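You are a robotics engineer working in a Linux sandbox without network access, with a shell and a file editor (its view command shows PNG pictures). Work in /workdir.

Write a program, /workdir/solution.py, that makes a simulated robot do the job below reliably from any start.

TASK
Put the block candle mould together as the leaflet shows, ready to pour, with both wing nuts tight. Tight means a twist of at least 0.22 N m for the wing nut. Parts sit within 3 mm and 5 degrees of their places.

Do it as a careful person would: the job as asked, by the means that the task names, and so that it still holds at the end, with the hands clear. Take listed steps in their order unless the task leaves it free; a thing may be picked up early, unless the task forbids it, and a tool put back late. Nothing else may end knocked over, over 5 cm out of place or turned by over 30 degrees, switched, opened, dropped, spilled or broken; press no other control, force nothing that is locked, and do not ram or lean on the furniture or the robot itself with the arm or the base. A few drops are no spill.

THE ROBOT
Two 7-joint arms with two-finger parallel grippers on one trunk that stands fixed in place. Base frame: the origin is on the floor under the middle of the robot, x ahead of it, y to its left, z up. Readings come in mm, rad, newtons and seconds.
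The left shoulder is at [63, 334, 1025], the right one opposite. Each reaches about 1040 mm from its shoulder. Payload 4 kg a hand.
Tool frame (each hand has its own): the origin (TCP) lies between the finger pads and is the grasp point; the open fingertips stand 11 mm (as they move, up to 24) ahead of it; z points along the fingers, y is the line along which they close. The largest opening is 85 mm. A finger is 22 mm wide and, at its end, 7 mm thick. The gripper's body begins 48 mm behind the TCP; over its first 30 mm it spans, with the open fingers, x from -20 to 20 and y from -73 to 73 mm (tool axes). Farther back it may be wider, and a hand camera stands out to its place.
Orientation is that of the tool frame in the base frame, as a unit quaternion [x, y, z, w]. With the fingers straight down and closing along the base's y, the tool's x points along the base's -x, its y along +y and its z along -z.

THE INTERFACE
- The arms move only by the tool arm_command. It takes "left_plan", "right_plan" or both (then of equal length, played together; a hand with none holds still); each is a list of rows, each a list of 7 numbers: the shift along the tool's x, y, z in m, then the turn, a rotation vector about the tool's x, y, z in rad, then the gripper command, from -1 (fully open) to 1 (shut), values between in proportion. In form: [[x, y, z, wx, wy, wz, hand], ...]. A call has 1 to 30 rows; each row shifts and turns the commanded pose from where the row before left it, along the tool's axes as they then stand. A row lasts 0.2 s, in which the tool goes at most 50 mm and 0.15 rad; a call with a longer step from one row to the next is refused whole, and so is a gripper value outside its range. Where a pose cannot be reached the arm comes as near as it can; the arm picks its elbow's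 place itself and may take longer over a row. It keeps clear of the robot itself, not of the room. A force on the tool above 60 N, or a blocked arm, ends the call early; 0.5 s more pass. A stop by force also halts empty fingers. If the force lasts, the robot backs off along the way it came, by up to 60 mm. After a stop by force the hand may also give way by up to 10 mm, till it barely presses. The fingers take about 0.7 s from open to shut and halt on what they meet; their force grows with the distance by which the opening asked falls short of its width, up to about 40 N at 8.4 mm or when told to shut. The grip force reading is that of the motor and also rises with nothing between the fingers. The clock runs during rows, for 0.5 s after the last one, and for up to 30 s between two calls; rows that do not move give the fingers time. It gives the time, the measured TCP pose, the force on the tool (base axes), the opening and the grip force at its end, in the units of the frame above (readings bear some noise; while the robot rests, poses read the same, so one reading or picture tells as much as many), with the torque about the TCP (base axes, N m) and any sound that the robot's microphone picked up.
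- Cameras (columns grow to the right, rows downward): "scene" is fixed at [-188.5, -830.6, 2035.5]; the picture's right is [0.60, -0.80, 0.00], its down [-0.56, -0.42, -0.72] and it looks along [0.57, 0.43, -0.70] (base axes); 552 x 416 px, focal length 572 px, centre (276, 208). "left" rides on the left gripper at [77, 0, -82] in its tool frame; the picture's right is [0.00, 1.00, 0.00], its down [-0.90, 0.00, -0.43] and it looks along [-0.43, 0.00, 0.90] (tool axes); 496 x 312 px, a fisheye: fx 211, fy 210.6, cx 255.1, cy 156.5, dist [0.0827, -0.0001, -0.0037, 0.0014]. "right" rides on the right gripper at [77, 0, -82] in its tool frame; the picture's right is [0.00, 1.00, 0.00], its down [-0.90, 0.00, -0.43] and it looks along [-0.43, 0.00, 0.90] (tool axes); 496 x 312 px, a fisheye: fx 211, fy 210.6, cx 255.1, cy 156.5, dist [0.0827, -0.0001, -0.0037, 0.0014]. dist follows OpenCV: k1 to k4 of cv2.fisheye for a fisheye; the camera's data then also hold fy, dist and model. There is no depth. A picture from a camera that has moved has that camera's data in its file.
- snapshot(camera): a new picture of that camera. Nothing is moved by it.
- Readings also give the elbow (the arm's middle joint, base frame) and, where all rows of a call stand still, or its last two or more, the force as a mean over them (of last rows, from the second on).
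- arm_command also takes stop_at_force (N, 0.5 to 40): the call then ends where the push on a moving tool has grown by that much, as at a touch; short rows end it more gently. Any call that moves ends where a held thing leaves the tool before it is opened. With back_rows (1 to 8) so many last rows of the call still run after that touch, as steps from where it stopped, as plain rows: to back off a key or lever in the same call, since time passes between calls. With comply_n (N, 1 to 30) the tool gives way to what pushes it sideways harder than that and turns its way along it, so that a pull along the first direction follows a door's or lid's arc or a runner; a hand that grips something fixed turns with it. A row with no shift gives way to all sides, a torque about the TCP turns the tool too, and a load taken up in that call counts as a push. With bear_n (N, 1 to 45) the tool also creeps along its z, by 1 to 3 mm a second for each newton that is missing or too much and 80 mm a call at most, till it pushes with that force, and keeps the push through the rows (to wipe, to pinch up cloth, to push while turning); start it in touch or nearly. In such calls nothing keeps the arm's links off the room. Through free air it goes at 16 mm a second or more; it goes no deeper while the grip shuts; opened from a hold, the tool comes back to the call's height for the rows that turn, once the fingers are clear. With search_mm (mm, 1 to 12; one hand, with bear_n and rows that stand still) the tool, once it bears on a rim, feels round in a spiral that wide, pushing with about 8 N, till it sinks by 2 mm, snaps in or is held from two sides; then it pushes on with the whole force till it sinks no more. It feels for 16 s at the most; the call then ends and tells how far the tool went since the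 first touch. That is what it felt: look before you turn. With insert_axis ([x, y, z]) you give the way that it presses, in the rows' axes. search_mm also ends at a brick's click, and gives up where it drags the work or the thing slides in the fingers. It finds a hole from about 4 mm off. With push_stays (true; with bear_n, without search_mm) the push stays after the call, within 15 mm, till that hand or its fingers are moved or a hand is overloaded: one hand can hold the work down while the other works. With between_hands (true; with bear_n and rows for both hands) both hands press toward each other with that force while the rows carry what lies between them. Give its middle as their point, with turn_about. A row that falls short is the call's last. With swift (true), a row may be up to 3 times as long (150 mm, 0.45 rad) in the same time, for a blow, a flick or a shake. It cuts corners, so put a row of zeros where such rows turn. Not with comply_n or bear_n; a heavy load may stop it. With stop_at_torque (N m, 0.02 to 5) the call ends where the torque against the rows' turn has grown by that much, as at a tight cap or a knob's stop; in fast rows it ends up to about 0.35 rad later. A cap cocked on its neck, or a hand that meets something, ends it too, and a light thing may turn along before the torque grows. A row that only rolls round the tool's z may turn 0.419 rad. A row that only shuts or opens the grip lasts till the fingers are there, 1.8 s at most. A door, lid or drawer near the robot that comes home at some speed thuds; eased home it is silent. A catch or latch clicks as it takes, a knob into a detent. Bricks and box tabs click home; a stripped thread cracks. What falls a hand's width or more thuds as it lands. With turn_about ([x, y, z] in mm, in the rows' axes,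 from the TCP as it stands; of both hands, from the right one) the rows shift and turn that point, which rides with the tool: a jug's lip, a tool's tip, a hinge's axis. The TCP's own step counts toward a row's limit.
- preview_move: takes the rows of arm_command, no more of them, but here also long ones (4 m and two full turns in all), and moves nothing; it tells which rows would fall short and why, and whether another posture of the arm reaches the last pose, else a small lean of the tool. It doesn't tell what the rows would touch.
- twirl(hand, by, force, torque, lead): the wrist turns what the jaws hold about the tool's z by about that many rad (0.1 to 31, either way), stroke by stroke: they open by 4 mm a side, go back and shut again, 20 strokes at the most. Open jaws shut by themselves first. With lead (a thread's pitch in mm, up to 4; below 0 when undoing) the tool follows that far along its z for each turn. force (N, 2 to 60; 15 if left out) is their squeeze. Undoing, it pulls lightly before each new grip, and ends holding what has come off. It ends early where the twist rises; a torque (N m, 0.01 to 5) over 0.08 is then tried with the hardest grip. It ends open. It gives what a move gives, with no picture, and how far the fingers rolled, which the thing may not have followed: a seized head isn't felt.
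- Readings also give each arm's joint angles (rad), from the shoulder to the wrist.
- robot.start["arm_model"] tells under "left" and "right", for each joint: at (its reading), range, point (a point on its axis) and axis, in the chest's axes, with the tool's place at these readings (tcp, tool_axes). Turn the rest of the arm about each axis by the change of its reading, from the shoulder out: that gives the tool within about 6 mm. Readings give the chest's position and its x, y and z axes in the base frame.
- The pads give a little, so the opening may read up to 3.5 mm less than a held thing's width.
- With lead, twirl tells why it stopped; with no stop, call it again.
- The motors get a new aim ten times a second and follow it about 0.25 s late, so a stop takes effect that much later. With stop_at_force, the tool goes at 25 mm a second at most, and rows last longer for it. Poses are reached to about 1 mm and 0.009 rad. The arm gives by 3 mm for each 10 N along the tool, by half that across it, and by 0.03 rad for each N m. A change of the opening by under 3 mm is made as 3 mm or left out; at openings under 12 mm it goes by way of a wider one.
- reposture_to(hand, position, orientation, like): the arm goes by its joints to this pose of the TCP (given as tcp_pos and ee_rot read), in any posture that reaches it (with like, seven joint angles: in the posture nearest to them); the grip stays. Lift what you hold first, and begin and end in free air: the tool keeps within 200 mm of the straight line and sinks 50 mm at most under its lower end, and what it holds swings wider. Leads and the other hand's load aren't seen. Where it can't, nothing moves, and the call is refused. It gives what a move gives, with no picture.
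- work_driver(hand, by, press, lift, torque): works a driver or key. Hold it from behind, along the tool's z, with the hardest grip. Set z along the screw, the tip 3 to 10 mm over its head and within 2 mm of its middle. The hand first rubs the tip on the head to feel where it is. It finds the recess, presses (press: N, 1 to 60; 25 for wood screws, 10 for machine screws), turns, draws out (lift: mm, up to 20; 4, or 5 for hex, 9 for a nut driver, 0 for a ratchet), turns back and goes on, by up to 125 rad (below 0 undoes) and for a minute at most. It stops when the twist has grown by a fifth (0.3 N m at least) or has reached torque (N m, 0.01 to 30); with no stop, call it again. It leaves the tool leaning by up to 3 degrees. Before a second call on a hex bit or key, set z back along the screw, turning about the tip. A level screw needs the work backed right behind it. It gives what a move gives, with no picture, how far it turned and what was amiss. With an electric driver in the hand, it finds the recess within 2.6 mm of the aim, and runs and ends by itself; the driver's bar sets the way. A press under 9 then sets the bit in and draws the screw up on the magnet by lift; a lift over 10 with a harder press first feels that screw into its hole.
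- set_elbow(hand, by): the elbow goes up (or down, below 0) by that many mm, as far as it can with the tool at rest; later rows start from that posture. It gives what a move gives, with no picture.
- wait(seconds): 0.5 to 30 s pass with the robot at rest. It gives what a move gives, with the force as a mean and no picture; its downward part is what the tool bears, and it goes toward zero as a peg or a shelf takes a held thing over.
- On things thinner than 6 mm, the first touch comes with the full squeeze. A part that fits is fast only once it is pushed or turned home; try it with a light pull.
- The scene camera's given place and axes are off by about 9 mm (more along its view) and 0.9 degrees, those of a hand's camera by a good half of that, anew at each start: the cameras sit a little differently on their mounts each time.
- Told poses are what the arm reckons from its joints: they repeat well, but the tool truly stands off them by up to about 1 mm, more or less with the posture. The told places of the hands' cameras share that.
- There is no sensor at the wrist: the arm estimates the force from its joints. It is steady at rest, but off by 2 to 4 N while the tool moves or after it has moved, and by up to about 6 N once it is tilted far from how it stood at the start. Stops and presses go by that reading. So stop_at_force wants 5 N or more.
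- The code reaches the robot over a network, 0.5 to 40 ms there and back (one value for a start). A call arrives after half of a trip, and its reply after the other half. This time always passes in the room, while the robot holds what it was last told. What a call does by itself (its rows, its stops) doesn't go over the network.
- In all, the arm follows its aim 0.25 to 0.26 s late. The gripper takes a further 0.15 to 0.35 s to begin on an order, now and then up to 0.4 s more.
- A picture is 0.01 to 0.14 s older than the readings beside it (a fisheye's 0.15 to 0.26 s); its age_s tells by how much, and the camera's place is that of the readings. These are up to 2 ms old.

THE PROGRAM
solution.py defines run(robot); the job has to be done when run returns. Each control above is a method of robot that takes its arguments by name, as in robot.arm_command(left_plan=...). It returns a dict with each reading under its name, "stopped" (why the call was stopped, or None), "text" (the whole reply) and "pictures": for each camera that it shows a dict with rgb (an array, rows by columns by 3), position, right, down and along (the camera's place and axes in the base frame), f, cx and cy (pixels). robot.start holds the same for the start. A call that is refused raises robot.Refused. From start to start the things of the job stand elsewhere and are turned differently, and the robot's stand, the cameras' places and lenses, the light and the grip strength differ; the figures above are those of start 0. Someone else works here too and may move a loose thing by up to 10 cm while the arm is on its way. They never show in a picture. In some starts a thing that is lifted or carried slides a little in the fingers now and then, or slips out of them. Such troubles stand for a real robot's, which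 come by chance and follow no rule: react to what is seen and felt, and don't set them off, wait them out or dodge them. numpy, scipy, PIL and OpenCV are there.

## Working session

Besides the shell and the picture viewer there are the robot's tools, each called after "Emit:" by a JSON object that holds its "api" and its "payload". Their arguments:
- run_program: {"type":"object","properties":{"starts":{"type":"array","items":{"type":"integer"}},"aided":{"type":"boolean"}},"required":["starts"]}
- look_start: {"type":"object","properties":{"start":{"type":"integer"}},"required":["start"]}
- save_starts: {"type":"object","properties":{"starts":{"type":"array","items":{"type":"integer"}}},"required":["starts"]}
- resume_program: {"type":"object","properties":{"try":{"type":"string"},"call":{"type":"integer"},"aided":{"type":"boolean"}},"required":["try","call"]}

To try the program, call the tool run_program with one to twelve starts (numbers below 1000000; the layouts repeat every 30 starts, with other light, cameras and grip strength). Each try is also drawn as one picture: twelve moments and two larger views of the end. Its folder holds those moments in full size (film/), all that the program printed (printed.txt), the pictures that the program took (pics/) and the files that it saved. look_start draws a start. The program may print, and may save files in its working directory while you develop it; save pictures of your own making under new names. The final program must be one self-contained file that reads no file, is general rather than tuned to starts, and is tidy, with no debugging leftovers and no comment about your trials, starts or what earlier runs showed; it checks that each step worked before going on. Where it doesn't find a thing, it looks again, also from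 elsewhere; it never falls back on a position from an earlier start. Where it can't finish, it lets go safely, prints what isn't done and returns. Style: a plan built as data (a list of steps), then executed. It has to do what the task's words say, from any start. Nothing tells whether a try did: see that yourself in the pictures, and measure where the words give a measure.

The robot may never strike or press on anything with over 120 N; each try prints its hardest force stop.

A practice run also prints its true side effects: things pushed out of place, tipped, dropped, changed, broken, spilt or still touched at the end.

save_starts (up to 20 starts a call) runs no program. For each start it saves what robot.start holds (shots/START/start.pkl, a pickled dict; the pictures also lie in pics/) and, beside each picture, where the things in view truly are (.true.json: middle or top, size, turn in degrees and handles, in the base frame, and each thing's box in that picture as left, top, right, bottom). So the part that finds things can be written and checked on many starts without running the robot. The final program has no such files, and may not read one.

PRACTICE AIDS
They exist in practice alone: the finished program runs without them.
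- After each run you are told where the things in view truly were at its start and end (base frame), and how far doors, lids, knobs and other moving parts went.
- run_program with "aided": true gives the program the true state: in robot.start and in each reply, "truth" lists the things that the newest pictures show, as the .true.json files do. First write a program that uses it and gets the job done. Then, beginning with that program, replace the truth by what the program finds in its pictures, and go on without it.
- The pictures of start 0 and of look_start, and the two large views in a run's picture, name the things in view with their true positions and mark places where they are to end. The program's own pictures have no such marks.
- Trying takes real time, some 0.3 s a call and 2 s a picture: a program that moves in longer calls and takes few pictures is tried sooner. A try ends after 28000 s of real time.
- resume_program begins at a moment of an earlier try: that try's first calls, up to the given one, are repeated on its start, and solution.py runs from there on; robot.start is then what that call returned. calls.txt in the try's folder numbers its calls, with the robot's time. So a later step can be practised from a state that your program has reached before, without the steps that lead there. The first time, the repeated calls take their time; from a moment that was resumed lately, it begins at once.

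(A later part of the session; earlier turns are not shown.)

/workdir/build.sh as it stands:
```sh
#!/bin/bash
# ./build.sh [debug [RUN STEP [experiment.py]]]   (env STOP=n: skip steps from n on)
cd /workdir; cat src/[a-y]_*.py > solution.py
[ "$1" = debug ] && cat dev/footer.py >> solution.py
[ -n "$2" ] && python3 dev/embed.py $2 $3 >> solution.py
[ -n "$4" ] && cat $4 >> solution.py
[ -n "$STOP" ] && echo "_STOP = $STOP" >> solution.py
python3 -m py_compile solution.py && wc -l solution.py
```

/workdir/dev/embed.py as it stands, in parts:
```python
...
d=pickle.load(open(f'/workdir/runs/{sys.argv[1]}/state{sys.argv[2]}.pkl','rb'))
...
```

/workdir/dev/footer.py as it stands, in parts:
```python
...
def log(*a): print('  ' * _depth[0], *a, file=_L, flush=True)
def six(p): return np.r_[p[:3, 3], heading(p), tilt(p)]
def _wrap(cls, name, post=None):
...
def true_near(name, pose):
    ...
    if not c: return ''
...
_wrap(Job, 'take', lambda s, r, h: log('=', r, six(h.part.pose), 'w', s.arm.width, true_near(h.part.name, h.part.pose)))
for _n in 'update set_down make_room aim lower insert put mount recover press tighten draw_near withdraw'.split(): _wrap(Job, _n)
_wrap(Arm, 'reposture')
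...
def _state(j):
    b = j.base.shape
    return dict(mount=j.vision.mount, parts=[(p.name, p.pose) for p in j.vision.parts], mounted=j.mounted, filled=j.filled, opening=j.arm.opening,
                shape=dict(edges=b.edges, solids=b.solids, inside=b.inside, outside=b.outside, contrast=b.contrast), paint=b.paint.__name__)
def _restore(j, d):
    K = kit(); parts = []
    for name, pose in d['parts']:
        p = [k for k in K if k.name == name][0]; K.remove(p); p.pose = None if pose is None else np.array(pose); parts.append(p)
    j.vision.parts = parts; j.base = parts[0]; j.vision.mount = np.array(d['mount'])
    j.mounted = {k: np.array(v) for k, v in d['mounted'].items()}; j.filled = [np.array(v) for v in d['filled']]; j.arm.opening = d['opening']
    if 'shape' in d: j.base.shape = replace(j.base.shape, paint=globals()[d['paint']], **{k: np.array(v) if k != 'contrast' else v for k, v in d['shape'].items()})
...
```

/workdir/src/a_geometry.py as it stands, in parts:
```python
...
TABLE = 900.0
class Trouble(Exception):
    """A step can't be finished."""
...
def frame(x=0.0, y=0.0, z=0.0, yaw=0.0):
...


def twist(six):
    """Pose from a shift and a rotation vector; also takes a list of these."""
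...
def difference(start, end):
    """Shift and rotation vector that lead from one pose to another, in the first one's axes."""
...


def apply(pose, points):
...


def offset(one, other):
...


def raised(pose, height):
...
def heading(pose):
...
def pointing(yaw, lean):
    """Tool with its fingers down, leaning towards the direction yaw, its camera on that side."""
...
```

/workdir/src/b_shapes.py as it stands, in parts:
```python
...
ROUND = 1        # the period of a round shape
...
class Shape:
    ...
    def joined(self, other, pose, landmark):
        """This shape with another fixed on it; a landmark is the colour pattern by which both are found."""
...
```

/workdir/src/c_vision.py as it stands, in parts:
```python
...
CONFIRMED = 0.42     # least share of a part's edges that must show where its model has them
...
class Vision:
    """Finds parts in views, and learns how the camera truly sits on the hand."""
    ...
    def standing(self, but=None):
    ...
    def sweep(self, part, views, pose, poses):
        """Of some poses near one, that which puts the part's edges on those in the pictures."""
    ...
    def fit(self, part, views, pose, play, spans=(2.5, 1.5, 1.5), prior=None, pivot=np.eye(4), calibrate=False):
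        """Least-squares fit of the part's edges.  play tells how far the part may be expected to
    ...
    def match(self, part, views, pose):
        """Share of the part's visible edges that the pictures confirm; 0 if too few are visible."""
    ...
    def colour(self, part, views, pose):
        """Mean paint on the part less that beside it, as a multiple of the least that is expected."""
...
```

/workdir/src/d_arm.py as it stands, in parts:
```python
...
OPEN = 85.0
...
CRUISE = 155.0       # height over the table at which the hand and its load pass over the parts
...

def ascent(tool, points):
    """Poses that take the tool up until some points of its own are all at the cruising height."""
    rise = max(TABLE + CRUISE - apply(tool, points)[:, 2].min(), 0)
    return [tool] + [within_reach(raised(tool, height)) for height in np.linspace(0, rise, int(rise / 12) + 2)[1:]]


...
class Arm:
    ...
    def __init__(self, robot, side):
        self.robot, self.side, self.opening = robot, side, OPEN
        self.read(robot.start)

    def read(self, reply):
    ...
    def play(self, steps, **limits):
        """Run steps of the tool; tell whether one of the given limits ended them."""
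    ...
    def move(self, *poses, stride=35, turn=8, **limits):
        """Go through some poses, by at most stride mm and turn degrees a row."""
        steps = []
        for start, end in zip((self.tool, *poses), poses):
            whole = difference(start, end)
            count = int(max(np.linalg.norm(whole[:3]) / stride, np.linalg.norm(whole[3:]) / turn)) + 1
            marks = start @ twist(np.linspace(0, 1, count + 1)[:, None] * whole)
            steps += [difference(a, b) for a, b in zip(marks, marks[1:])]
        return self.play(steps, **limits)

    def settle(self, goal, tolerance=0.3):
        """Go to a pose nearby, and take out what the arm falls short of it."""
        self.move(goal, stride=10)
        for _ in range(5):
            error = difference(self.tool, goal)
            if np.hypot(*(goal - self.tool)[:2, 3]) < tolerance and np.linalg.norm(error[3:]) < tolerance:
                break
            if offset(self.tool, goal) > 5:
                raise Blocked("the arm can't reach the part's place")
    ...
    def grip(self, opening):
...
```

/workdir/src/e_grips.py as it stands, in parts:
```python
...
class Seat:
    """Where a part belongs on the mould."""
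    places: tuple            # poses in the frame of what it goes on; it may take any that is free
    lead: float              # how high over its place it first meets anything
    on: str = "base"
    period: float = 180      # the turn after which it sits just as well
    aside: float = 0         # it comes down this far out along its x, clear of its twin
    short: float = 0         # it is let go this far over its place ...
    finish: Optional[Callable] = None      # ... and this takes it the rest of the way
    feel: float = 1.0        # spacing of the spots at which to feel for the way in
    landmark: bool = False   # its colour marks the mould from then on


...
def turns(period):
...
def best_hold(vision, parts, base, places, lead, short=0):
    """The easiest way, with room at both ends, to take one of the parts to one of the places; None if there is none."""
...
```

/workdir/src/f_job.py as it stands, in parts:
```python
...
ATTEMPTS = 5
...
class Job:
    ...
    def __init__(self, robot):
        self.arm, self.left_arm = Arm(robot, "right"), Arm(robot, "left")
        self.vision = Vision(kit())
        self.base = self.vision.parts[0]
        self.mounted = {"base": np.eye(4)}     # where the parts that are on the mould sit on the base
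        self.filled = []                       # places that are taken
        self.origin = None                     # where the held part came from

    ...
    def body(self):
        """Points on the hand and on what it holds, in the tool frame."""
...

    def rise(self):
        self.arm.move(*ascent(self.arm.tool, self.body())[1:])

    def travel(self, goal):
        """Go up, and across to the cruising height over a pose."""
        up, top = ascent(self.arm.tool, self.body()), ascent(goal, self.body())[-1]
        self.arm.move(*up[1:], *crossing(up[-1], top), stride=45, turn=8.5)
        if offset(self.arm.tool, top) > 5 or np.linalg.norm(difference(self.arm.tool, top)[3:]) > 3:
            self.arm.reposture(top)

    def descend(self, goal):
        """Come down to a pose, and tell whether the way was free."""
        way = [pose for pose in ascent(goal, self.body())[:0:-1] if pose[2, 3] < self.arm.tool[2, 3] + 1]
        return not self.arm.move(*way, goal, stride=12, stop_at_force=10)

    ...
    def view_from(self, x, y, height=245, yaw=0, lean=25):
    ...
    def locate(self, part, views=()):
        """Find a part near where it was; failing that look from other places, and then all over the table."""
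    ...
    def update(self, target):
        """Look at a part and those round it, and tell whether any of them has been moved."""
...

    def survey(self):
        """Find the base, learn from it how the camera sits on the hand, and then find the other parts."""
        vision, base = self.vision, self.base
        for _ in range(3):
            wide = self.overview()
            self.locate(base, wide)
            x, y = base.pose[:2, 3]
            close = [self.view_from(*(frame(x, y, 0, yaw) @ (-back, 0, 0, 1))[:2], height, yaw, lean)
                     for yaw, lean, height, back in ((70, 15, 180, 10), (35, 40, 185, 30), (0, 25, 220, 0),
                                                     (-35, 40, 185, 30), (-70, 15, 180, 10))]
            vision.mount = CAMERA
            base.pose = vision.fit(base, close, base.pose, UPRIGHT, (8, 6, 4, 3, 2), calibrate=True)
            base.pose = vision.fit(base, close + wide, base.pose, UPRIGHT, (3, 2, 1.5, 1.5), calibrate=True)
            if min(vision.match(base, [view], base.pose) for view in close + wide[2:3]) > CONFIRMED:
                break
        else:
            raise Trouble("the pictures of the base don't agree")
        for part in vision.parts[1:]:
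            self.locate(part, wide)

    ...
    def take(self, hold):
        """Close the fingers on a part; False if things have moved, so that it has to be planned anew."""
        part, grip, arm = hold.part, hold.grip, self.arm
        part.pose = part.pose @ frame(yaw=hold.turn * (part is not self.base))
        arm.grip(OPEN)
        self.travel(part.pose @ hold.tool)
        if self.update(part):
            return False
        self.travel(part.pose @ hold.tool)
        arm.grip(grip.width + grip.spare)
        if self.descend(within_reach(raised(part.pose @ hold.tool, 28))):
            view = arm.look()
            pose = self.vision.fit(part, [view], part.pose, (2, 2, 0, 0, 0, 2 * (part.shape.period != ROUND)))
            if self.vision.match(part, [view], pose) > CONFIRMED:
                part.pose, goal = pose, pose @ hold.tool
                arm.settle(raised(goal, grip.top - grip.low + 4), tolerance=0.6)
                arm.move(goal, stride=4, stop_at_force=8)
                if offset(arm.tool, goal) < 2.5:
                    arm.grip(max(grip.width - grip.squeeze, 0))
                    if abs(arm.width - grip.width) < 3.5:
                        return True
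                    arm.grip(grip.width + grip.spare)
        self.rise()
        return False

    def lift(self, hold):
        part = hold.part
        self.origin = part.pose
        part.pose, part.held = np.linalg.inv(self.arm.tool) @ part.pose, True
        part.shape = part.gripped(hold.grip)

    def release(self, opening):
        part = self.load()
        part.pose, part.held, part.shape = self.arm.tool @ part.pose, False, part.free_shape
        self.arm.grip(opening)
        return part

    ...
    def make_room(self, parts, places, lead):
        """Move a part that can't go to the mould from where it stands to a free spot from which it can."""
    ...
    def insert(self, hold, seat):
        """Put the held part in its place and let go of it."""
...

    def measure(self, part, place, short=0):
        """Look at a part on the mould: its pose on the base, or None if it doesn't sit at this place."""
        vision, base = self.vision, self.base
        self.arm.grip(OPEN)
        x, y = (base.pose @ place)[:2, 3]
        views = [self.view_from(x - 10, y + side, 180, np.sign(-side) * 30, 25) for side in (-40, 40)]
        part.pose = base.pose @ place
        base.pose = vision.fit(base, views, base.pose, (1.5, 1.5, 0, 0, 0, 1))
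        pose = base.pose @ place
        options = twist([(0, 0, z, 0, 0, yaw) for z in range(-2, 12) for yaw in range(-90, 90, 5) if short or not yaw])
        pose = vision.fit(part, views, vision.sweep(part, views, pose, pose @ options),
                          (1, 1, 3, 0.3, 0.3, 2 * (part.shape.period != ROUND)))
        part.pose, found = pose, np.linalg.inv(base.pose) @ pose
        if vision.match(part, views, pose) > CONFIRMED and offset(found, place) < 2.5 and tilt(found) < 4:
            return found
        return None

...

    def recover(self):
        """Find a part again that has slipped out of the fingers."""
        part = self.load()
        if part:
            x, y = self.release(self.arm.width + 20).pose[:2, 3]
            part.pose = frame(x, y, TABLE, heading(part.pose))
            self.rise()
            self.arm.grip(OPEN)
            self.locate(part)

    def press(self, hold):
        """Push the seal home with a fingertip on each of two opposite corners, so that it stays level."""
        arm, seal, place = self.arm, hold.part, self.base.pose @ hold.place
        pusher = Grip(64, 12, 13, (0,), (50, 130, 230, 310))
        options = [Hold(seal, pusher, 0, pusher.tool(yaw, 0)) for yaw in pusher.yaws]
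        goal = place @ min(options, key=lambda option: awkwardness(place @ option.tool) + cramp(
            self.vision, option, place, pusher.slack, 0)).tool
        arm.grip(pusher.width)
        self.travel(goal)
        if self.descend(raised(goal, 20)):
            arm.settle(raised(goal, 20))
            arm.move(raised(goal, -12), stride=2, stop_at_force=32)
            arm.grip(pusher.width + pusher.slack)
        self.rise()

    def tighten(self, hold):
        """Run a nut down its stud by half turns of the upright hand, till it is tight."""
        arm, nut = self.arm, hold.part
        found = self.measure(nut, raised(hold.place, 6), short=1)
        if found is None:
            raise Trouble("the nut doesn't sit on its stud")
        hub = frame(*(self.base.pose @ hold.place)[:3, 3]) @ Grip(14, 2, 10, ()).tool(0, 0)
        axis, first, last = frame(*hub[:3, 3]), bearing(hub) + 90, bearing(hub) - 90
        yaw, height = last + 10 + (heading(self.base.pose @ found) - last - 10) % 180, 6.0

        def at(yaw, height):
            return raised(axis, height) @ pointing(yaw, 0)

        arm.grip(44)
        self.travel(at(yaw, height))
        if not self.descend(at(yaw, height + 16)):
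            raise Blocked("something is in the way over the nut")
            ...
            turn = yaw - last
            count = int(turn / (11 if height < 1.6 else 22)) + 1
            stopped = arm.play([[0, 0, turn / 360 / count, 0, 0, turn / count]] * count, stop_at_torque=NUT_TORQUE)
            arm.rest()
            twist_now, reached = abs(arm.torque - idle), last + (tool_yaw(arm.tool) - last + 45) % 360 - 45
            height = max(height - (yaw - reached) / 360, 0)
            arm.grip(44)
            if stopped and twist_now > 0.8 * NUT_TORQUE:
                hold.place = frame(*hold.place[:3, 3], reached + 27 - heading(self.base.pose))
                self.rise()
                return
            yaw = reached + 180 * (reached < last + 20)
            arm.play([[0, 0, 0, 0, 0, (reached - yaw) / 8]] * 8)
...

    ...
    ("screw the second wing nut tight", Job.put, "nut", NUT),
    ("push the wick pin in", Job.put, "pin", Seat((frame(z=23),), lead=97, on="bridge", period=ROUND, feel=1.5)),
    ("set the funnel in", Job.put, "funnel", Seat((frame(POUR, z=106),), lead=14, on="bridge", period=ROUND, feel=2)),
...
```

View /workdir/view/a.png

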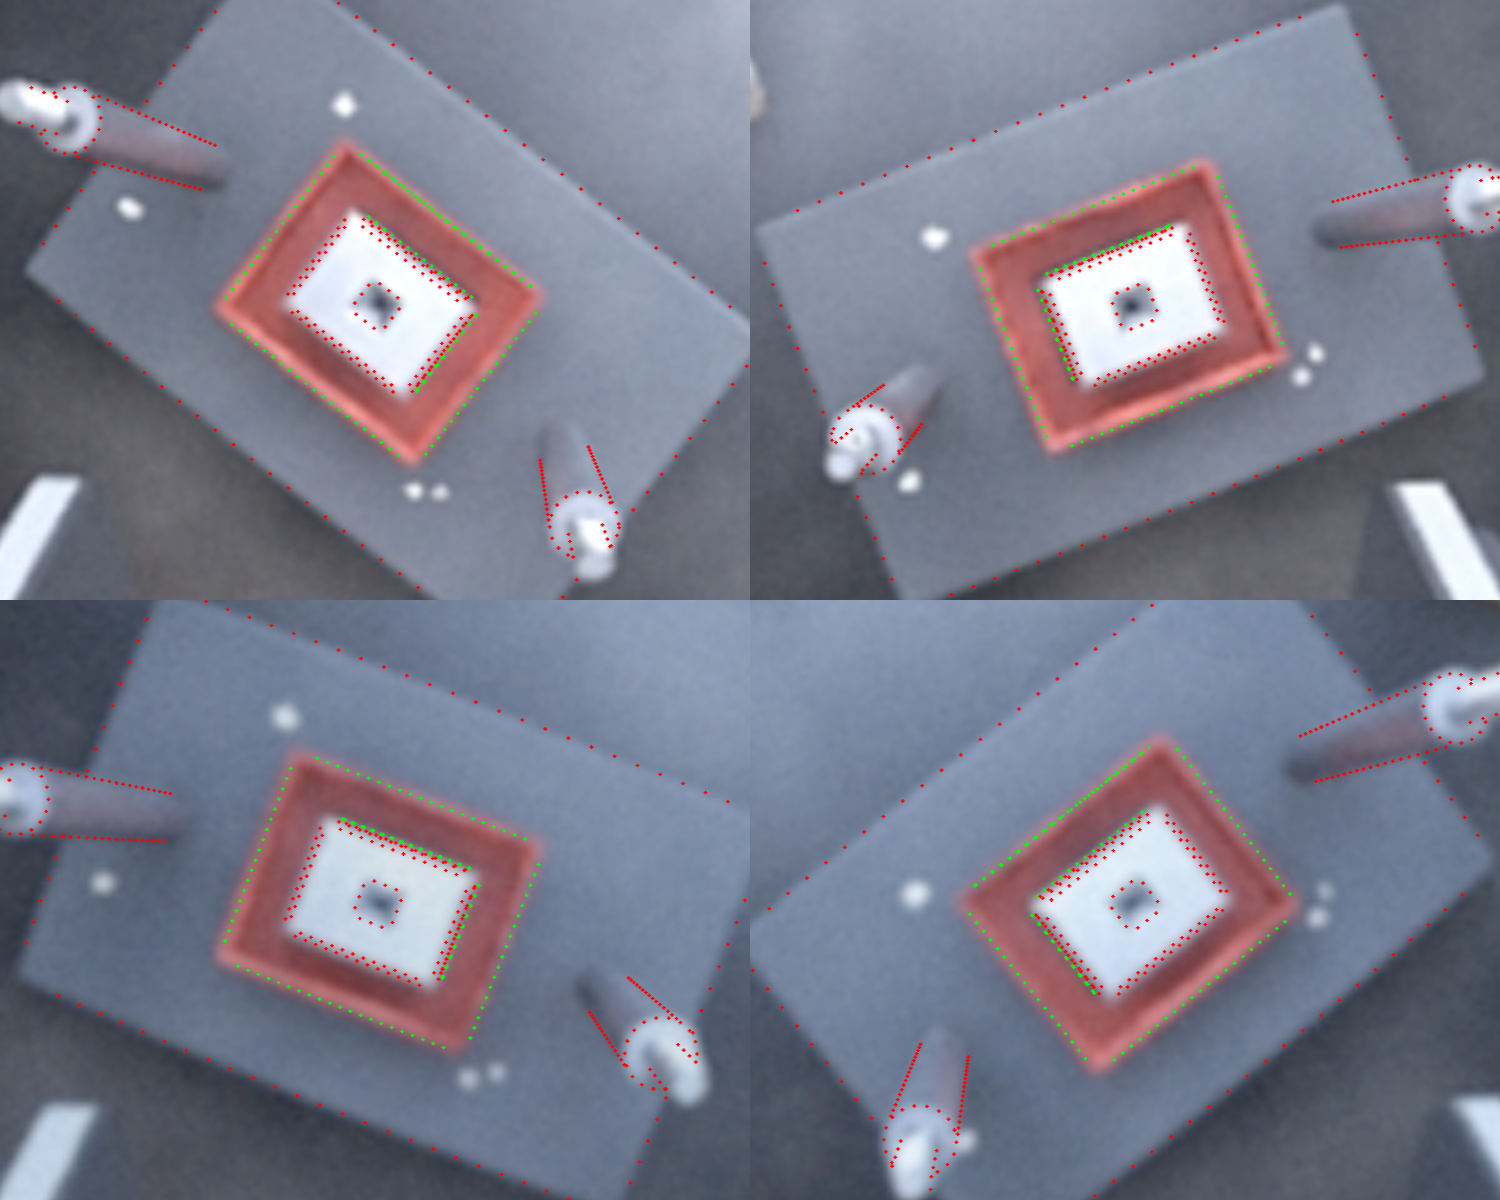

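```bash
cd /workdir && python3 - <<'EOF'
import re
def sub(f,old,new):
    s=open(f).read(); assert old in s,(f,old); open(f,'w').write(s.replace(old,new))
D,E,F='src/d_arm.py','src/e_grips.py','src/f_job.py'
sub(D,'''def ascent(tool, points):
    """Poses that take the tool up until some points of its own are all at the cruising height."""
    rise = max(TABLE + CRUISE - apply''','''def ascent(tool, points, cruise=CRUISE):
    """Poses that take the tool up until some points of its own are all at the cruising height."""
    rise = max(TABLE + cruise - apply''')
sub(D,"self.robot, self.side, self.opening = robot, side, OPEN","self.robot, self.side, self.opening, self.loaded = robot, side, OPEN, False")
sub(D,'''        return self.play(steps, **limits)

''','''        try:
            return self.play(steps, **limits)
        except Slipped:
            if self.loaded:
                raise
        # The fingers have only left something that they pressed on.
        nearest = np.argmin([offset(self.tool, pose) for pose in poses])
        return self.move(*poses[nearest:], stride=stride, turn=turn, **limits)

''')
sub(E,'''    places: tuple            # poses in the frame of what it goes on; it may take any that is free
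    lead: float              # how high over its place it first meets anything
    on: str = "base"
''','''    places: tuple            # poses on the base; it may take any that is free
    lead: float              # how high over its place it first meets anything
''')
s=open(F).read()
s=s.replace('''        self.mounted = {"base": np.eye(4)}     # where the parts that are on the mould sit on the base
''','')
s=s.replace('''    def rise(self):
        self.arm.move(*ascent(self.arm.tool, self.body())[1:])
''','''    def way_up(self, tool):
        tops = [apply(part.pose, part.shape.solids[:, 1])[:, 2].max() for part in self.vision.standing() if part.grips]
        return ascent(tool, self.body(), max(tops, default=0) - TABLE + HEADROOM if tops else CRUISE)

    def rise(self):
        self.arm.move(*self.way_up(self.arm.tool)[1:])
''')
s=s.replace("max(tops, default=0) - TABLE + HEADROOM if tops else CRUISE","max([CRUISE] + [top - TABLE + 15 for top in tops])")
s=s.replace("up, top = ascent(self.arm.tool, self.body()), ascent(goal, self.body())[-1]","up, top = self.way_up(self.arm.tool), self.way_up(goal)[-1]")
s=s.replace("for pose in ascent(goal, self.body())[:0:-1]","for pose in self.way_up(goal)[:0:-1]")
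s=s.replace('''        part.pose, part.held = np.linalg.inv(self.arm.tool) @ part.pose, True
''','''        part.pose, part.held, self.arm.loaded = np.linalg.inv(self.arm.tool) @ part.pose, True, True
''')
s=s.replace('''        part.pose, part.held, part.shape = self.arm.tool @ part.pose, False, part.free_shape
''','''        part.pose, part.shape = self.arm.tool @ part.pose, part.free_shape
        part.held = self.arm.loaded = False
''')
a=s.index('    def measure(');b=s.index('    def recover(')
s=s[:a]+'''    def inspect(self, part, place):
        """Look at a part that has been put on the mould, and tell whether it is at this place on the base."""
        vision, base = self.vision, self.base
        self.arm.grip(OPEN)
        x, y = (base.pose @ place)[:2, 3]
        views = [self.view_from(x - 10, y + side, 180, -0.75 * side, 25) for side in (-40, 40)]
        part.pose = base.pose @ place
        base.pose = vision.fit(base, views, base.pose, (1.5, 1.5, 0, 0, 0, 1))
        pose = base.pose @ place
        if part.name == "nut":
            pose = vision.sweep(part, views, pose, pose @ twist([(0, 0, 0, 0, 0, turn) for turn in range(-90, 90, 4)]))
        part.pose = vision.fit(part, views, pose, (1, 1, 0.5, 0, 0, 2 * (part.shape.period != ROUND)))
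        return (vision.match(part, views, part.pose) > CONFIRMED and vision.colour(part, views, part.pose) > 0.3
                and offset(part.pose, pose) < 3)

    def bring(self, parts, places, seat):
        """Take one of the parts to one of the places and leave it there; return the hold by which that went."""
        for _ in range(3 * ATTEMPTS):
            try:
                hold = best_hold(self.vision, parts, self.base.pose, places, seat.lead, seat.short)
                if hold is None:
                    if not any([self.update_from_above(part) for part in parts]):
                        self.make_room(parts, places, seat.lead)
                elif self.take(hold):
                    self.lift(hold)
                    self.insert(hold, seat)
                    return hold
            except Slipped:
                self.recover()
        raise Trouble(f"the {parts[0].name} can't be brought to its place")

    def put(self, name, seat):
        """Put a part of this name in a free place of its seat, and from then on treat it as a piece of the mould."""
        parts = [part for part in self.vision.parts if part.name == name]
        free = [place for place in seat.places if not any(np.allclose(place, taken) for taken in self.filled)]
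        for _ in range(ATTEMPTS):
            hold = self.bring(parts, [place @ frame(yaw=turn) for place in free for turn in turns(seat.period)], seat)
            if (not seat.finish or seat.finish(self, hold)) and self.inspect(hold.part, hold.place):
                self.filled.append(min(free, key=lambda place: np.abs(place - hold.place).sum()))
                found = frame(*hold.place[:3, 3], heading(hold.part.pose) - heading(self.base.pose))
                self.base.shape = self.base.shape.joined(hold.part.shape, found if name == "nut" else hold.place, seat.landmark)
                self.vision.parts.remove(hold.part)
                return
            self.locate(hold.part)
        raise Trouble(f"the {name} doesn't stay in its place")

'''+s[b:]
s=s.replace('''    def survey(self):''','''    def update_from_above(self, part):
        x, y = part.pose[:2, 3]
        self.arm.grip(OPEN)
        self.travel(frame(min(x, 700) - 40, y, TABLE + 245) @ pointing(0, 25))
        return self.update(part)

    def survey(self):''')
a=s.index('        arm.grip(pusher.width)\n');b=s.index('    def tighten(')
s=s[:a]+'''        for force in (30, 40, 40):
            arm.grip(pusher.width)
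            self.travel(goal)
            if self.descend(raised(goal, 20)):
                arm.settle(raised(goal, 20))
                arm.move(raised(goal, -14), stride=2, stop_at_force=force)
            gap = (arm.tool - goal)[2, 3]
            arm.move(raised(arm.tool, 4), stride=2)
            self.rise()
            if abs(gap + 1) < 3:
                return True
        return False

'''+s[b:]
s=s.replace('''        found = self.measure(nut, raised(hold.place, 6), short=1)
        if found is None:
            raise Trouble("the nut doesn't sit on its stud")
''','''        if not self.inspect(nut, raised(hold.place, 6)):
            return False
''')
s=s.replace("(heading(self.base.pose @ found) - last - 10)","(heading(nut.pose) - last - 10)")
s=s.replace('''                self.rise()
                return
            yaw = reached''','''                self.rise()
                return True
            yaw = reached''')
s=s.replace('''                hold.place = frame(*hold.place[:3, 3], reached + 27 - heading(self.base.pose))
''','')
s=s.replace(' on="bridge",','')
open(F,'w').write(s)
s=open('dev/footer.py').read()
s=s.replace("mounted=j.mounted, ","").replace("j.mounted = {k: np.array(v) for k, v in d['mounted'].items()}; ","")
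s=re.sub(r"_wrap\(Job, 'measure'.*\n","_wrap(Job, 'inspect', lambda s, r, p, place: log('=', r, difference(s.base.pose @ place, p.pose), six(p.pose), _stat[0], true_near(p.name, p.pose)))\n_stat = ['']; _col = Vision.colour\ndef _co(self, part, views, pose):\n    r = _col(self, part, views, pose); _stat[0] = 'm%.2f c%.1f' % (self.match(part, views, pose), r); return r\nVision.colour = _co\n",s)
s=s.replace("insert put mount recover","insert put recover")
open('dev/footer.py','w').write(s)
EOF
./build.sh debug
```

```text
1400 solution.py
```

Emit:
{"api": "run_program", "payload": {"starts": [4,0,7], "aided": true}}

```text
start 4: the program ran to its end; ended at 805 s after 573 calls; force stops 0; side effects: none; picture: runs/023_start4/film.png
truly, at the start (base frame, mm): mould base middle [617.0, -214.0, 967.0], turned -74.0 degrees; mould seal middle [665.0, -46.0, 906.0], turned -88.0 degrees; mould half middle [683.0, 57.0, 945.0], turned -67.0 degrees; mould half middle [569.0, 157.0, 945.0], turned 102.0 degrees; wide clamp band middle [571.0, -14.0, 907.0], turned -107.0 degrees; narrow clamp band middle [558.0, 77.0, 907.0], turned -73.0 degrees; mould bridge middle [577.0, -455.0, 921.0], turned -91.0 degrees; wick pin middle [717.0, -407.0, 968.0], turned -91.0 degrees; filling funnel middle [717.0, -497.0, 963.0], turned -91.0 degrees; wing nut middle [643.0, -411.0, 918.0], turned -99.0 degrees; wing nut middle [641.0, -501.0, 918.0], turned -83.0 degrees; leaflet middle [826.0, 54.0, 1033.0], turned -90.0 degrees
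truly, at the end (base frame, mm): mould base middle [617.0, -214.0, 967.0], turned -74.0 degrees; mould seal middle [616.0, -214.0, 922.0], turned -74.0 degrees; mould half middle [620.0, -228.0, 965.0], turned -74.0 degrees; mould half middle [613.0, -201.0, 965.0], turned 106.0 degrees; wide clamp band middle [616.0, -214.0, 955.0], turned -74.0 degrees; narrow clamp band middle [616.0, -214.0, 989.0], turned -74.0 degrees; mould bridge middle [616.0, -214.0, 1015.0], turned -74.0 degrees; wick pin middle [717.0, -407.0, 968.0], turned -91.0 degrees; filling funnel middle [717.0, -497.0, 963.0], turned -91.0 degrees; wing nut middle [643.0, -411.0, 918.0], turned -99.0 degrees; wing nut middle [601.0, -158.0, 1031.0], turned -59.0 degrees; fittings rack middle [647.0, -456.0, 922.0], turned -91.0 degrees
truly, parts that move: top black chest drawer slides from 0 (shut) to 353 (open) mm: 0 at the start, 0 to 0 on the way, 0 at the end; second black chest drawer slides from 0 (shut) to 353 (open) mm: 0 at the start, 0 to 0 on the way, 0 at the end
Stopped, as the nut doesn't get tight. Not done: screw the first wing nut tight; screw the second wing nut tight; push the wick pin in; set the funnel in

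start 0: the program ran to its end; ended at 455 s after 348 calls; force stops 0; side effects: none; picture: runs/023_start0/film.png
truly, at the start (base frame, mm): mould base middle [622.0, -209.0, 967.0], turned -99.0 degrees; mould seal middle [661.0, -49.0, 906.0], turned -66.0 degrees; mould half middle [655.0, 78.0, 945.0], turned -83.0 degrees; mould half middle [556.0, 165.0, 945.0], turned 103.0 degrees; wide clamp band middle [552.0, -61.0, 907.0], turned -83.0 degrees; narrow clamp band middle [647.0, 155.0, 907.0], turned -57.0 degrees; mould bridge middle [614.0, -484.0, 921.0], turned -102.0 degrees; wick pin middle [761.0, -466.0, 968.0], turned -102.0 degrees; filling funnel middle [742.0, -553.0, 963.0], turned -102.0 degrees; wing nut middle [687.0, -454.0, 918.0], turned -110.0 degrees; wing nut middle [668.0, -542.0, 918.0], turned -94.0 degrees; leaflet middle [824.0, 53.0, 1033.0], turned -93.0 degrees
truly, at the end (base frame, mm): mould base middle [622.0, -209.0, 967.0], turned -99.0 degrees; mould seal middle [623.0, -209.0, 922.0], turned -99.0 degrees; mould half middle [620.0, -222.0, 965.0], turned -99.0 degrees; mould half middle [731.0, -225.0, 922.0], turned 58.0 degrees; wide clamp band middle [552.0, -61.0, 907.0], turned -83.0 degrees; narrow clamp band middle [647.0, 155.0, 907.0], turned -57.0 degrees; mould bridge middle [614.0, -484.0, 921.0], turned -102.0 degrees; wick pin middle [761.0, -466.0, 968.0], turned -102.0 degrees; filling funnel middle [742.0, -553.0, 963.0], turned -102.0 degrees; wing nut middle [687.0, -454.0, 918.0], turned -110.0 degrees; wing nut middle [668.0, -542.0, 918.0], turned -94.0 degrees; fittings rack middle [683.0, -499.0, 922.0], turned -102.0 degrees
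truly, parts that move: top black chest drawer slides from 0 (shut) to 353 (open) mm: 0 at the start, 0 to 0 on the way, 0 at the end; second black chest drawer slides from 0 (shut) to 353 (open) mm: 0 at the start, 0 to 0 on the way, 0 at the end
Stopped, as the half can't be found. Not done: stand the second half in the seal; slide the wide band on; slide the narrow band on; have the studs within reach; lay the bridge on the studs; screw the first wing nut tight; screw the second wing nut tight; push the wick pin in; set the funnel in

start 7: the program ran to its end; ended at 847 s after 603 calls; force stops 0; side effects: none; picture: runs/023_start7/film.png
truly, at the start (base frame, mm): mould base middle [654.0, -232.0, 967.0], turned -81.0 degrees; mould seal middle [620.0, -86.0, 906.0], turned -74.0 degrees; mould half middle [651.0, 60.0, 945.0], turned -89.0 degrees; mould half middle [573.0, 168.0, 945.0], turned 96.0 degrees; wide clamp band middle [544.0, 9.0, 907.0], turned -88.0 degrees; narrow clamp band middle [673.0, 125.0, 907.0], turned -68.0 degrees; mould bridge middle [615.0, -504.0, 921.0], turned -66.0 degrees; wick pin middle [722.0, -401.0, 968.0], turned -66.0 degrees; filling funnel middle [759.0, -483.0, 963.0], turned -66.0 degrees; wing nut middle [656.0, -436.0, 918.0], turned -74.0 degrees; wing nut middle [693.0, -518.0, 918.0], turned -58.0 degrees
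truly, at the end (base frame, mm): mould base middle [654.0, -232.0, 967.0], turned -81.0 degrees; mould seal middle [655.0, -231.0, 922.0], turned -81.0 degrees; mould half middle [657.0, -246.0, 965.0], turned -82.0 degrees; mould half middle [653.0, -218.0, 965.0], turned 98.0 degrees; wide clamp band middle [654.0, -232.0, 955.0], turned -82.0 degrees; narrow clamp band middle [655.0, -231.0, 989.0], turned -82.0 degrees; mould bridge middle [655.0, -232.0, 1015.0], turned 99.0 degrees; wick pin middle [722.0, -401.0, 968.0], turned -66.0 degrees; filling funnel middle [759.0, -483.0, 963.0], turned -66.0 degrees; wing nut middle [656.0, -436.0, 918.0], turned -74.0 degrees; wing nut middle [663.0, -289.0, 1031.0], turned -49.0 degrees; fittings rack middle [679.0, -475.0, 922.0], turned -66.0 degrees
truly, parts that move: top black chest drawer slides from 0 (shut) to 353 (open) mm: 0 at the start, 0 to 0 on the way, 0 at the end; second black chest drawer slides from 0 (shut) to 353 (open) mm: 0 at the start, 0 to 0 on the way, 0 at the end
Stopped, as the nut doesn't get tight. Not done: screw the first wing nut tight; screw the second wing nut tight; push the wick pin in; set the funnel in
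```

```bash
cd /workdir && cat > lg.sh <<'EOF'
#!/bin/bash
# lg.sh RUN [from-step] [lines]: compact log
sed -n "/=== step ${2:-2} /,\$p" /workdir/runs/$1/log.txt | grep -v '^ *view\|>sight\|>update\|>locate\|>insert\|>put' | sed 's/  */ /g; s/\[ /[/g; s/\. / /g; s/\.\]/]/g; s/stopped in row//; s/(right hand): //' | cut -c1-170 | head -${3:-400}
EOF
chmod +x lg.sh; ./lg.sh 023_start4 2 90
```

```text
 === step 2 call 34 t51.5
 >take seal w56.5 at(0, -7) lean40 c4.8 [call 34 t51.5]
 at [665.76 -44.1 900 -86.98 0 ] TRUE [665 -46 900 -88] tilt 0
 = False
 = True [665.94 -44.34 900 -87.83 0 ] w 56.3 TRUE [665 -46 900 -88] tilt 0
 >aim seal w56.5 at(0, -7) lean40 c4.8 [call 46 t78.7]
 load [619.57 -213.1 1056.31 -74 2.14] m0.98 inhand [-0.27 -15.2 21.94] TRUE [618 -213 1054 -74] tilt 0
 base True [618.55 -213.64 900 -74.37 0 ] m0.71 TRUE [617 -214 900 -74] tilt 0
 load [618.09 -212.71 937.44 -74.39 0.04] m0.91 inhand [-0.16 -15.09 21.77] TRUE [617 -213 934 -75] tilt 2
 base True [618.14 -213.66 900 -74.35 0 ] m0.65 TRUE [617 -214 900 -74] tilt 0
 = True
 >lower seal w56.5 at(0, -7) lean40 c4.8 [call 53 t91.5]
 = True
 >press seal w56.5 at(0, -7) lean40 c4.8 [call 62 t101.9]
 play {} [618.2 -214 968.8] yaw-24 f [0.1, -1.3, -0.9] T 0.09 w 54.3  3 the held []
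 = True
 >inspect seal [call 71 t122.6]
 = True [0.19 -0.44 0.65 -0 -0 0.03] [618.37 -213.62 916.65 -74.26 0 ] m0.87 c3.1 TRUE [617 -214 916 -74] tilt 0
 === step 3 call 78 t132.9
 >take half w2.8 at(21.6, 0) lean25 c6.9 [call 78 t132.9]
 at [678.18 71.65 900 -66.92 0 ] TRUE [677.43 70.12 900 -67 ] tilt 0
 = False
 = True [677.72 71.73 900 -66.44 0 ] w 2.8 TRUE [677.43 70.12 900 -67 ] tilt 0
 >aim half w2.8 at(21.6, 0) lean25 c6.9 [call 90 t147.6]
 load [618.4 -217.82 1053.27 -74.32 1.38] m0.89 inhand [21.21 -8.31 107.55] TRUE [617.31 -218.24 1050 -75 ] tilt 1
 base True [618.56 -213.27 900 -74.26 0 ] m0.92 TRUE [617 -214 900 -74] tilt 0
 load [620.81 -217.52 936.37 -74.24 0.18] m0.87 inhand [21.15 -8.25 107.51] TRUE [619.31 -218.24 934 -75 ] tilt 0
 base True [618.66 -212.83 900 -73.99 0 ] m0.81 TRUE [617 -214 900 -74] tilt 0
 = True
 >lower half w2.8 at(21.6, 0) lean25 c6.9 [call 97 t162.5]
 play {'stop_at_force': 6} [616.7 -236 1030.1] yaw16 f [1.1, -1.5, -0.1] T 0.26 w 2.8  8 the force []
 = False
 >aim half w2.8 at(21.6, 0) lean25 c6.9 [call 103 t171.5]
 load [620.59 -217.2 1054.93 -73.8 0.25] m0.80 inhand [20.93 -8.33 107.41] TRUE [618.07 -217.3 1052 -74 ] tilt 1
 base True [618.58 -213.12 900 -74.4 0 ] m0.89 TRUE [617 -214 900 -74] tilt 0
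 load [618.76 -216.22 929.9 -74.84 4.74] m0.56 inhand [20.81 -17.12 112.51] TRUE [616.31 -215.24 930 -75 ] tilt 2
 base True [618.81 -213.13 900 -74.19 0 ] m0.79 TRUE [617 -214 900 -74] tilt 0
 load [618.95 -217 935.12 -73.88 0.17] m0.65 inhand [20.62 -16.15 112.96] TRUE [613.07 -216.3 935 -74 ] tilt 4
 base True [618.63 -213.15 900 -74.33 0 ] m0.76 TRUE [617 -214 900 -74] tilt 0
 = True
 >lower half w2.8 at(21.6, 0) lean25 c6.9 [call 118 t187.7]
 play {'stop_at_force': 6} [608.4 -237.9 1044.5] yaw16 f [0.0, -0.5, 0.3] T 0.05 w 2.8  5 the force []
 play {'stop_at_force': 6} [610.3 -237.4 1044.7] yaw16 f [-0.1, -0.2, -0.1] T 0.05 w 2.8  6 the force []
 play {'stop_at_force': 6} [609.7 -236.6 1044.4] yaw16 f [0.4, -1.3, -0.3] T 0.24 w 2.8  6 the force []
 play {'stop_at_force': 6} [608.4 -236.7 1044.4] yaw16 f [0.1, -1.3, 1.3] T 0.14 w 2.8  6 the force []
 play {'stop_at_force': 6} [608.4 -237.6 1044.2] yaw16 f [0.0, -0.7, 0.2] T 0.11 w 2.8  5 the force []
 play {'stop_at_force': 6} [608.8 -237.3 1044.5] yaw16 f [0.7, -0.5, -0.5] T 0.15 w 2.8  5 the force []
 play {'stop_at_force': 6} [609.2 -237.5 1044.1] yaw16 f [0.2, -1.3, -1.0] T 0.14 w 2.8  6 the force []
 = False
 >aim half w2.8 at(21.6, 0) lean25 c6.9 [call 165 t235.4]
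 load [615.58 -217.24 1055.03 -74.39 0.52] m0.73 inhand [21.37 -9.91 112.57] TRUE [613.31 -216.24 1055 -75 ] tilt 2
 base True [618.39 -212.78 900 -74.27 0 ] m0.87 TRUE [617 -214 900 -74] tilt 0
 load [619.22 -217.66 936.85 -74.09 0.14] m0.82 inhand [21.43 -10.1 112.4 ] TRUE [617.31 -216.24 936 -75 ] tilt 2
 base True [618.58 -213.16 900 -74.25 0 ] m0.84 TRUE [617 -214 900 -74] tilt 0
 = True
 >lower half w2.8 at(21.6, 0) lean25 c6.9 [call 172 t245.1]
 play {'stop_at_force': 6} [614.2 -237 1044.1] yaw16 f [0.9, -0.5, -0.1] T -0.03 w 2.8  5 the force []
 = False
 >aim half w2.8 at(21.6, 0) lean25 c6.9 [call 182 t256.9]
 load [619.44 -217.58 1054.85 -74.11 0.29] m0.67 inhand [21.42 -9.88 112.54] TRUE [617.31 -216.24 1054 -75 ] tilt 2
 base True [618.85 -213.19 900 -74.09 0 ] m0.82 TRUE [617 -214 900 -74] tilt 0
 load [618.82 -218.42 936.22 -74.16 0.47] m0.87 inhand [21.44 -10.22 112.31] TRUE [616.31 -217.24 936 -75 ] tilt 2
 base True [618.64 -213.33 900 -74.3 0 ] m0.86 TRUE [617 -214 900 -74] tilt 0
 = True
 >lower half w2.8 at(21.6, 0) lean25 c6.9 [call 189 t266.4]
 play {'stop_at_force': 6} [615 -236.5 1044.5] yaw16 f [1.6, -1.4, 0.2] T 0.12 w 2.8  5 the force []
 play {'stop_at_force': 6} [615.2 -237.2 1044.2] yaw16 f [2.0, 0.3, -1.0] T 0.05 w 2.8  6 the force []
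 play {'stop_at_force': 6} [615.2 -236.3 1044.3] yaw16 f [1.7, -1.5, 0.4] T 0.17 w 2.8  5 the force []
 play {'stop_at_force': 6} [614.1 -236 1044.3] yaw16 f [0.9, -2.3, 0.6] T 0.32 w 2.8  6 the force []
 play {'stop_at_force': 6} [613.7 -236.2 1044 ] yaw16 f [0.2, -1.1, -0.4] T 0.14 w 2.8  6 the force []
 = True
 >inspect half [call 225 t303.1]
 = True [-0.36 -0.09 0.33 0 -0 -0.13] [618.82 -212.97 920.33 -74.45 0 ] m0.85 c2.8 TRUE [617.31 -213.24 920 -75 ] tilt 0
 === step 4 call 232 t310.1
 >take half w2.8 at(21.6, 0) lean25 c13.0 [call 232 t310.1]
 at [572.18 143.51 900 101.02 0 ] TRUE [571.96 143.06 900 102 ] tilt 0
 = False
 = True [571.99 144.16 900 101.07 0 ] w 2.8 TRUE [571.96 143.06 900 102 ] tilt 0
 >aim half w2.8 at(21.6, 0) lean25 c13.0 [call 243 t323.9]
 load [617.8 -210.69 1054.98 105.55 0.25] m0.92 inhand [22.34 7.35 105.95] TRUE [615.93 -210.7 1055 106 ] tilt 0
 base True [618.73 -212.9 900 -74.27 0 ] m0.90 TRUE [617 -214 900 -74] tilt 0
 load [618.43 -209.86 935.81 105.85 0.16] m0.94 inhand [22.32 7.27 106.05] TRUE [616.93 -209.7 936 106 ] tilt 1
 base True [618.72 -213.34 900 -74.31 0 ] m0.74 TRUE [617 -214 900 -74] tilt 0
 = True
 >lower half w2.8 at(21.6, 0) lean25 c13.0 [call 250 t337.5]
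 play {'stop_at_force': 6} [605.6 -193.8 1030.6] yaw16 f [0.9, -0.5, -2.7] T 0.14 w 2.8  8 the force []
 = False
 >aim half w2.8 at(21.6, 0) lean25 c13.0 [call 259 t348.4]
 load [618.74 -209.2 1054.17 105.86 0.18] m0.89 inhand [22.36 7.44 106.1 ] TRUE [616.93 -209.7 1054 106 ] tilt 0
 base True [618.25 -213.86 900 -73.82 0 ] m0.87 TRUE [617 -214 900 -74] tilt 0
```

```bash
cd /workdir && ./lg.sh 023_start4 4 400 | grep -v '^ base\|^ at \|= False$\|= True$' | sed -n '7,100p' | sed "s/{'stop_at_force': /F/; s/{'stop_at_torque': /Q/; s/ w[0-9.]* at([^)]*)//"
```

```text
 >lower half lean25 c13.0 [call 250 t337.5]
 play F6} [605.6 -193.8 1030.6] yaw16 f [0.9, -0.5, -2.7] T 0.14 w 2.8  8 the force []
 >aim half lean25 c13.0 [call 259 t348.4]
 load [618.74 -209.2 1054.17 105.86 0.18] m0.89 inhand [22.36 7.44 106.1 ] TRUE [616.93 -209.7 1054 106 ] tilt 0
 load [616.31 -209.18 935.51 106.31 0.16] m0.95 inhand [22.31 7.27 106.23] TRUE [615.17 -209.63 936 107 ] tilt 0
 >lower half lean25 c13.0 [call 266 t358.1]
 >inspect half [call 272 t365.4]
 = True [0.01 0.12 0.37 -0 -0 -0.04] [618.56 -213.81 920.37 105.54 0 ] m0.81 c3.3 TRUE [616.93 -213.7 920 106 ] tilt 0
 === step 5 call 279 t372.9
 >take wide band lean40 c3.6 [call 279 t372.9]
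 = True [571.43 -12.96 900 -107.21 0 ] w 61.6 TRUE [571 -14 900 -107] tilt 0
 >aim wide band lean40 c3.6 [call 291 t389.1]
 load [620.31 -213.59 1055.4 -74.54 0.48] m1.00 inhand [0.07 -13.49 21.68] TRUE [619 -214 1054 -74] tilt 0
 load [618.55 -213.34 986.38 -74.1 0.14] m0.90 inhand [-0.05 -13.34 20.94] TRUE [617 -214 984 -74] tilt 0
 >lower wide band lean40 c3.6 [call 298 t400.7]
 >inspect wide band [call 305 t412.7]
 = True [-0.17 -0.35 0.02 -0 -0 -0.21] [617.91 -213.35 948.02 -74.58 0 ] m0.89 c1.5 TRUE [617 -214 948 -75] tilt 0
 === step 6 call 312 t419.7
 >take narrow band lean40 c2.9 [call 312 t419.7]
 = True [558.32 78.56 900 -72.69 0 ] w 56.0 TRUE [558 77 900 -73] tilt 0
 >aim narrow band lean40 c2.9 [call 324 t438.1]
 load [619.3 -213.67 1057.29 -74.22 0.2 ] m0.93 inhand [0.05 -13.44 22.68] TRUE [618 -214 1056 -74] tilt 0
 load [618.33 -213.96 1014.33 -74.25 0.3 ] m0.93 inhand [-0.09 -13.4 22.14] TRUE [617 -214 1012 -74] tilt 0
 >lower narrow band lean40 c2.9 [call 331 t448.5]
 >inspect narrow band [call 340 t461.0]
 = True [0.09 -0.37 1.93 0 0 0.02] [618.35 -213.57 983.93 -74.33 0 ] m0.92 c2.0 TRUE [616 -214 982 -75] tilt 0
 === step 7 call 347 t468.1
 >draw_near [call 347 t468.1]
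 === step 8 call 347 t468.1
 >take bridge lean0 c8.0 [call 347 t468.1]
 = True [578.46 -455.73 916 -90.7 0 ] w 24.1 TRUE [577 -455 916 -91] tilt 0
 >aim bridge lean0 c8.0 [call 358 t484.9]
 load [618.78 -213.99 1055.98 -74.21 0.15] m0.79 inhand [-0.29 -0.15 26.32] TRUE [618 -213 1055 -74] tilt 0
 load [619.17 -213.73 1036.54 -74.17 0.33] m0.88 inhand [-0.47 -0.12 25.96] TRUE [618 -213 1035 -74] tilt 0
 >lower bridge lean0 c8.0 [call 365 t495.3]
 >inspect bridge [call 373 t506.0]
 = True [-0.26 -0.02 1.09 -0 0 0.12] [618.05 -213.32 1011.09 -74.2 0 ] m0.70 c1.1 TRUE [617 -214 1010 -74] tilt 0
 === step 9 call 380 t515.4
 >take nut lean35 c2.3 [call 380 t515.4]
 = True [643.03 -500.27 908 -82.26 0 ] w 14.0 TRUE [641 -501 908 -83] tilt 0
 >aim nut lean35 c2.3 [call 391 t532.7]
 load [603.09 -157.84 1056.19 15.51 0.31] m0.90 inhand [-7.94 -0.19 28.12] TRUE [602 -159 1056 15] tilt 1
 load [602.51 -158.19 1037.12 15.84 0.25] m0.84 inhand [-7.96 -0.23 27.85] TRUE [601 -159 1036 16] tilt 0
 >lower nut lean35 c2.3 [call 398 t543.0]
 >tighten nut lean35 c2.3 [call 402 t548.6]
 >inspect nut [call 402 t548.6]
 = True [0.41 0.2 0.43 -0 0 -1.52] [602.25 -157.72 1026.43 14.6 0 ] m0.69 c7.1 TRUE [601 -158 1026 15] tilt 0
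 play Q0.45} [601.5 -157.5 1052.6] yaw-72 f [-1.8, 1.6, 0.3] T 0.22 w 14.0 []
 play Q0.45} [601.6 -157.1 1051.9] yaw-72 f [-0.2, 1.6, 0.3] T 0.08 w 14.0 []
 play Q0.45} [601.8 -156.9 1051.2] yaw-72 f [-1.3, 0.9, 1.7] T 0.02 w 14.0 []
 play Q0.45} [601.9 -157.3 1050.7] yaw-73 f [-3.0, 0.7, 0.1] T 0.17 w 14.0 []
 play Q0.45} [601.8 -157.2 1050.3] yaw-73 f [-2.0, 0.3, 1.0] T 0.16 w 14.0 []
 play Q0.45} [601.8 -157.4 1049.7] yaw-72 f [-0.1, -1.1, 0.1] T -0.02 w 14.0 []
 play Q0.45} [602 -157.7 1049 ] yaw-73 f [1.3, -2.5, 2.1] T -0.09 w 14.0 []
 play Q0.45} [601.9 -157.6 1048 ] yaw-73 f [-1.6, -0.9, -0.4] T 0.22 w 14.0 []
 play Q0.45} [601.6 -157 1048.3] yaw-73 f [-2.3, 0.8, 2.8] T 0.19 w 14.0 []
 play Q0.45} [601.6 -157 1047.7] yaw-73 f [-2.8, 0.4, 0.1] T 0.02 w 14.0 []
 play Q0.45} [601.9 -157.1 1047.6] yaw-73 f [-2.6, 1.6, -0.2] T -0.07 w 14.0 []
 play Q0.45} [601.7 -156.9 1046.5] yaw-73 f [-1.7, 0.8, 0.4] T 0.1 w 14.0 []
 play Q0.45} [602.2 -157.7 1046.6] yaw-43 f [-0.3, -0.5, 0.0] T 0.01 w 14.8  16 the torq []
 play Q0.45} [602.6 -158.2 1046.7] yaw-50 f [0.7, -1.2, 0.8] T -0.21 w 14.8  3 the torqu []
 play Q0.45} [602.2 -158 1046.7] yaw-55 f [0.3, -0.2, 0.6] T -0.03 w 14.8  3 the torqu []
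 play Q0.45} [602.2 -158.2 1045.8] yaw118 f [-0.4, -2.0, -0.1] T -0.07 w 14.8  3 the torqu []
 play Q0.45} [602 -158 1045.9] yaw112 f [-1.1, -0.5, 0.1] T -0.2 w 14.8  2 the torqu []
 play Q0.45} [601.8 -158 1046.8] yaw108 f [0.3, -1.0, -0.1] T -0.11 w 14.8  2 the torqu []
 play Q0.45} [601.8 -157.4 1046.1] yaw101 f [0.3, -0.9, 0.0] T 0.04 w 14.8  3 the torqu []
 play Q0.45} [602 -158 1046.6] yaw95 f [-0.7, -1.5, 0.5] T -0.26 w 14.8  2 the torqu []
 !! Trouble the nut doesn't get tight
 !! Trouble the nut doesn't get tight
 >withdraw [call 572 t801.3]
```

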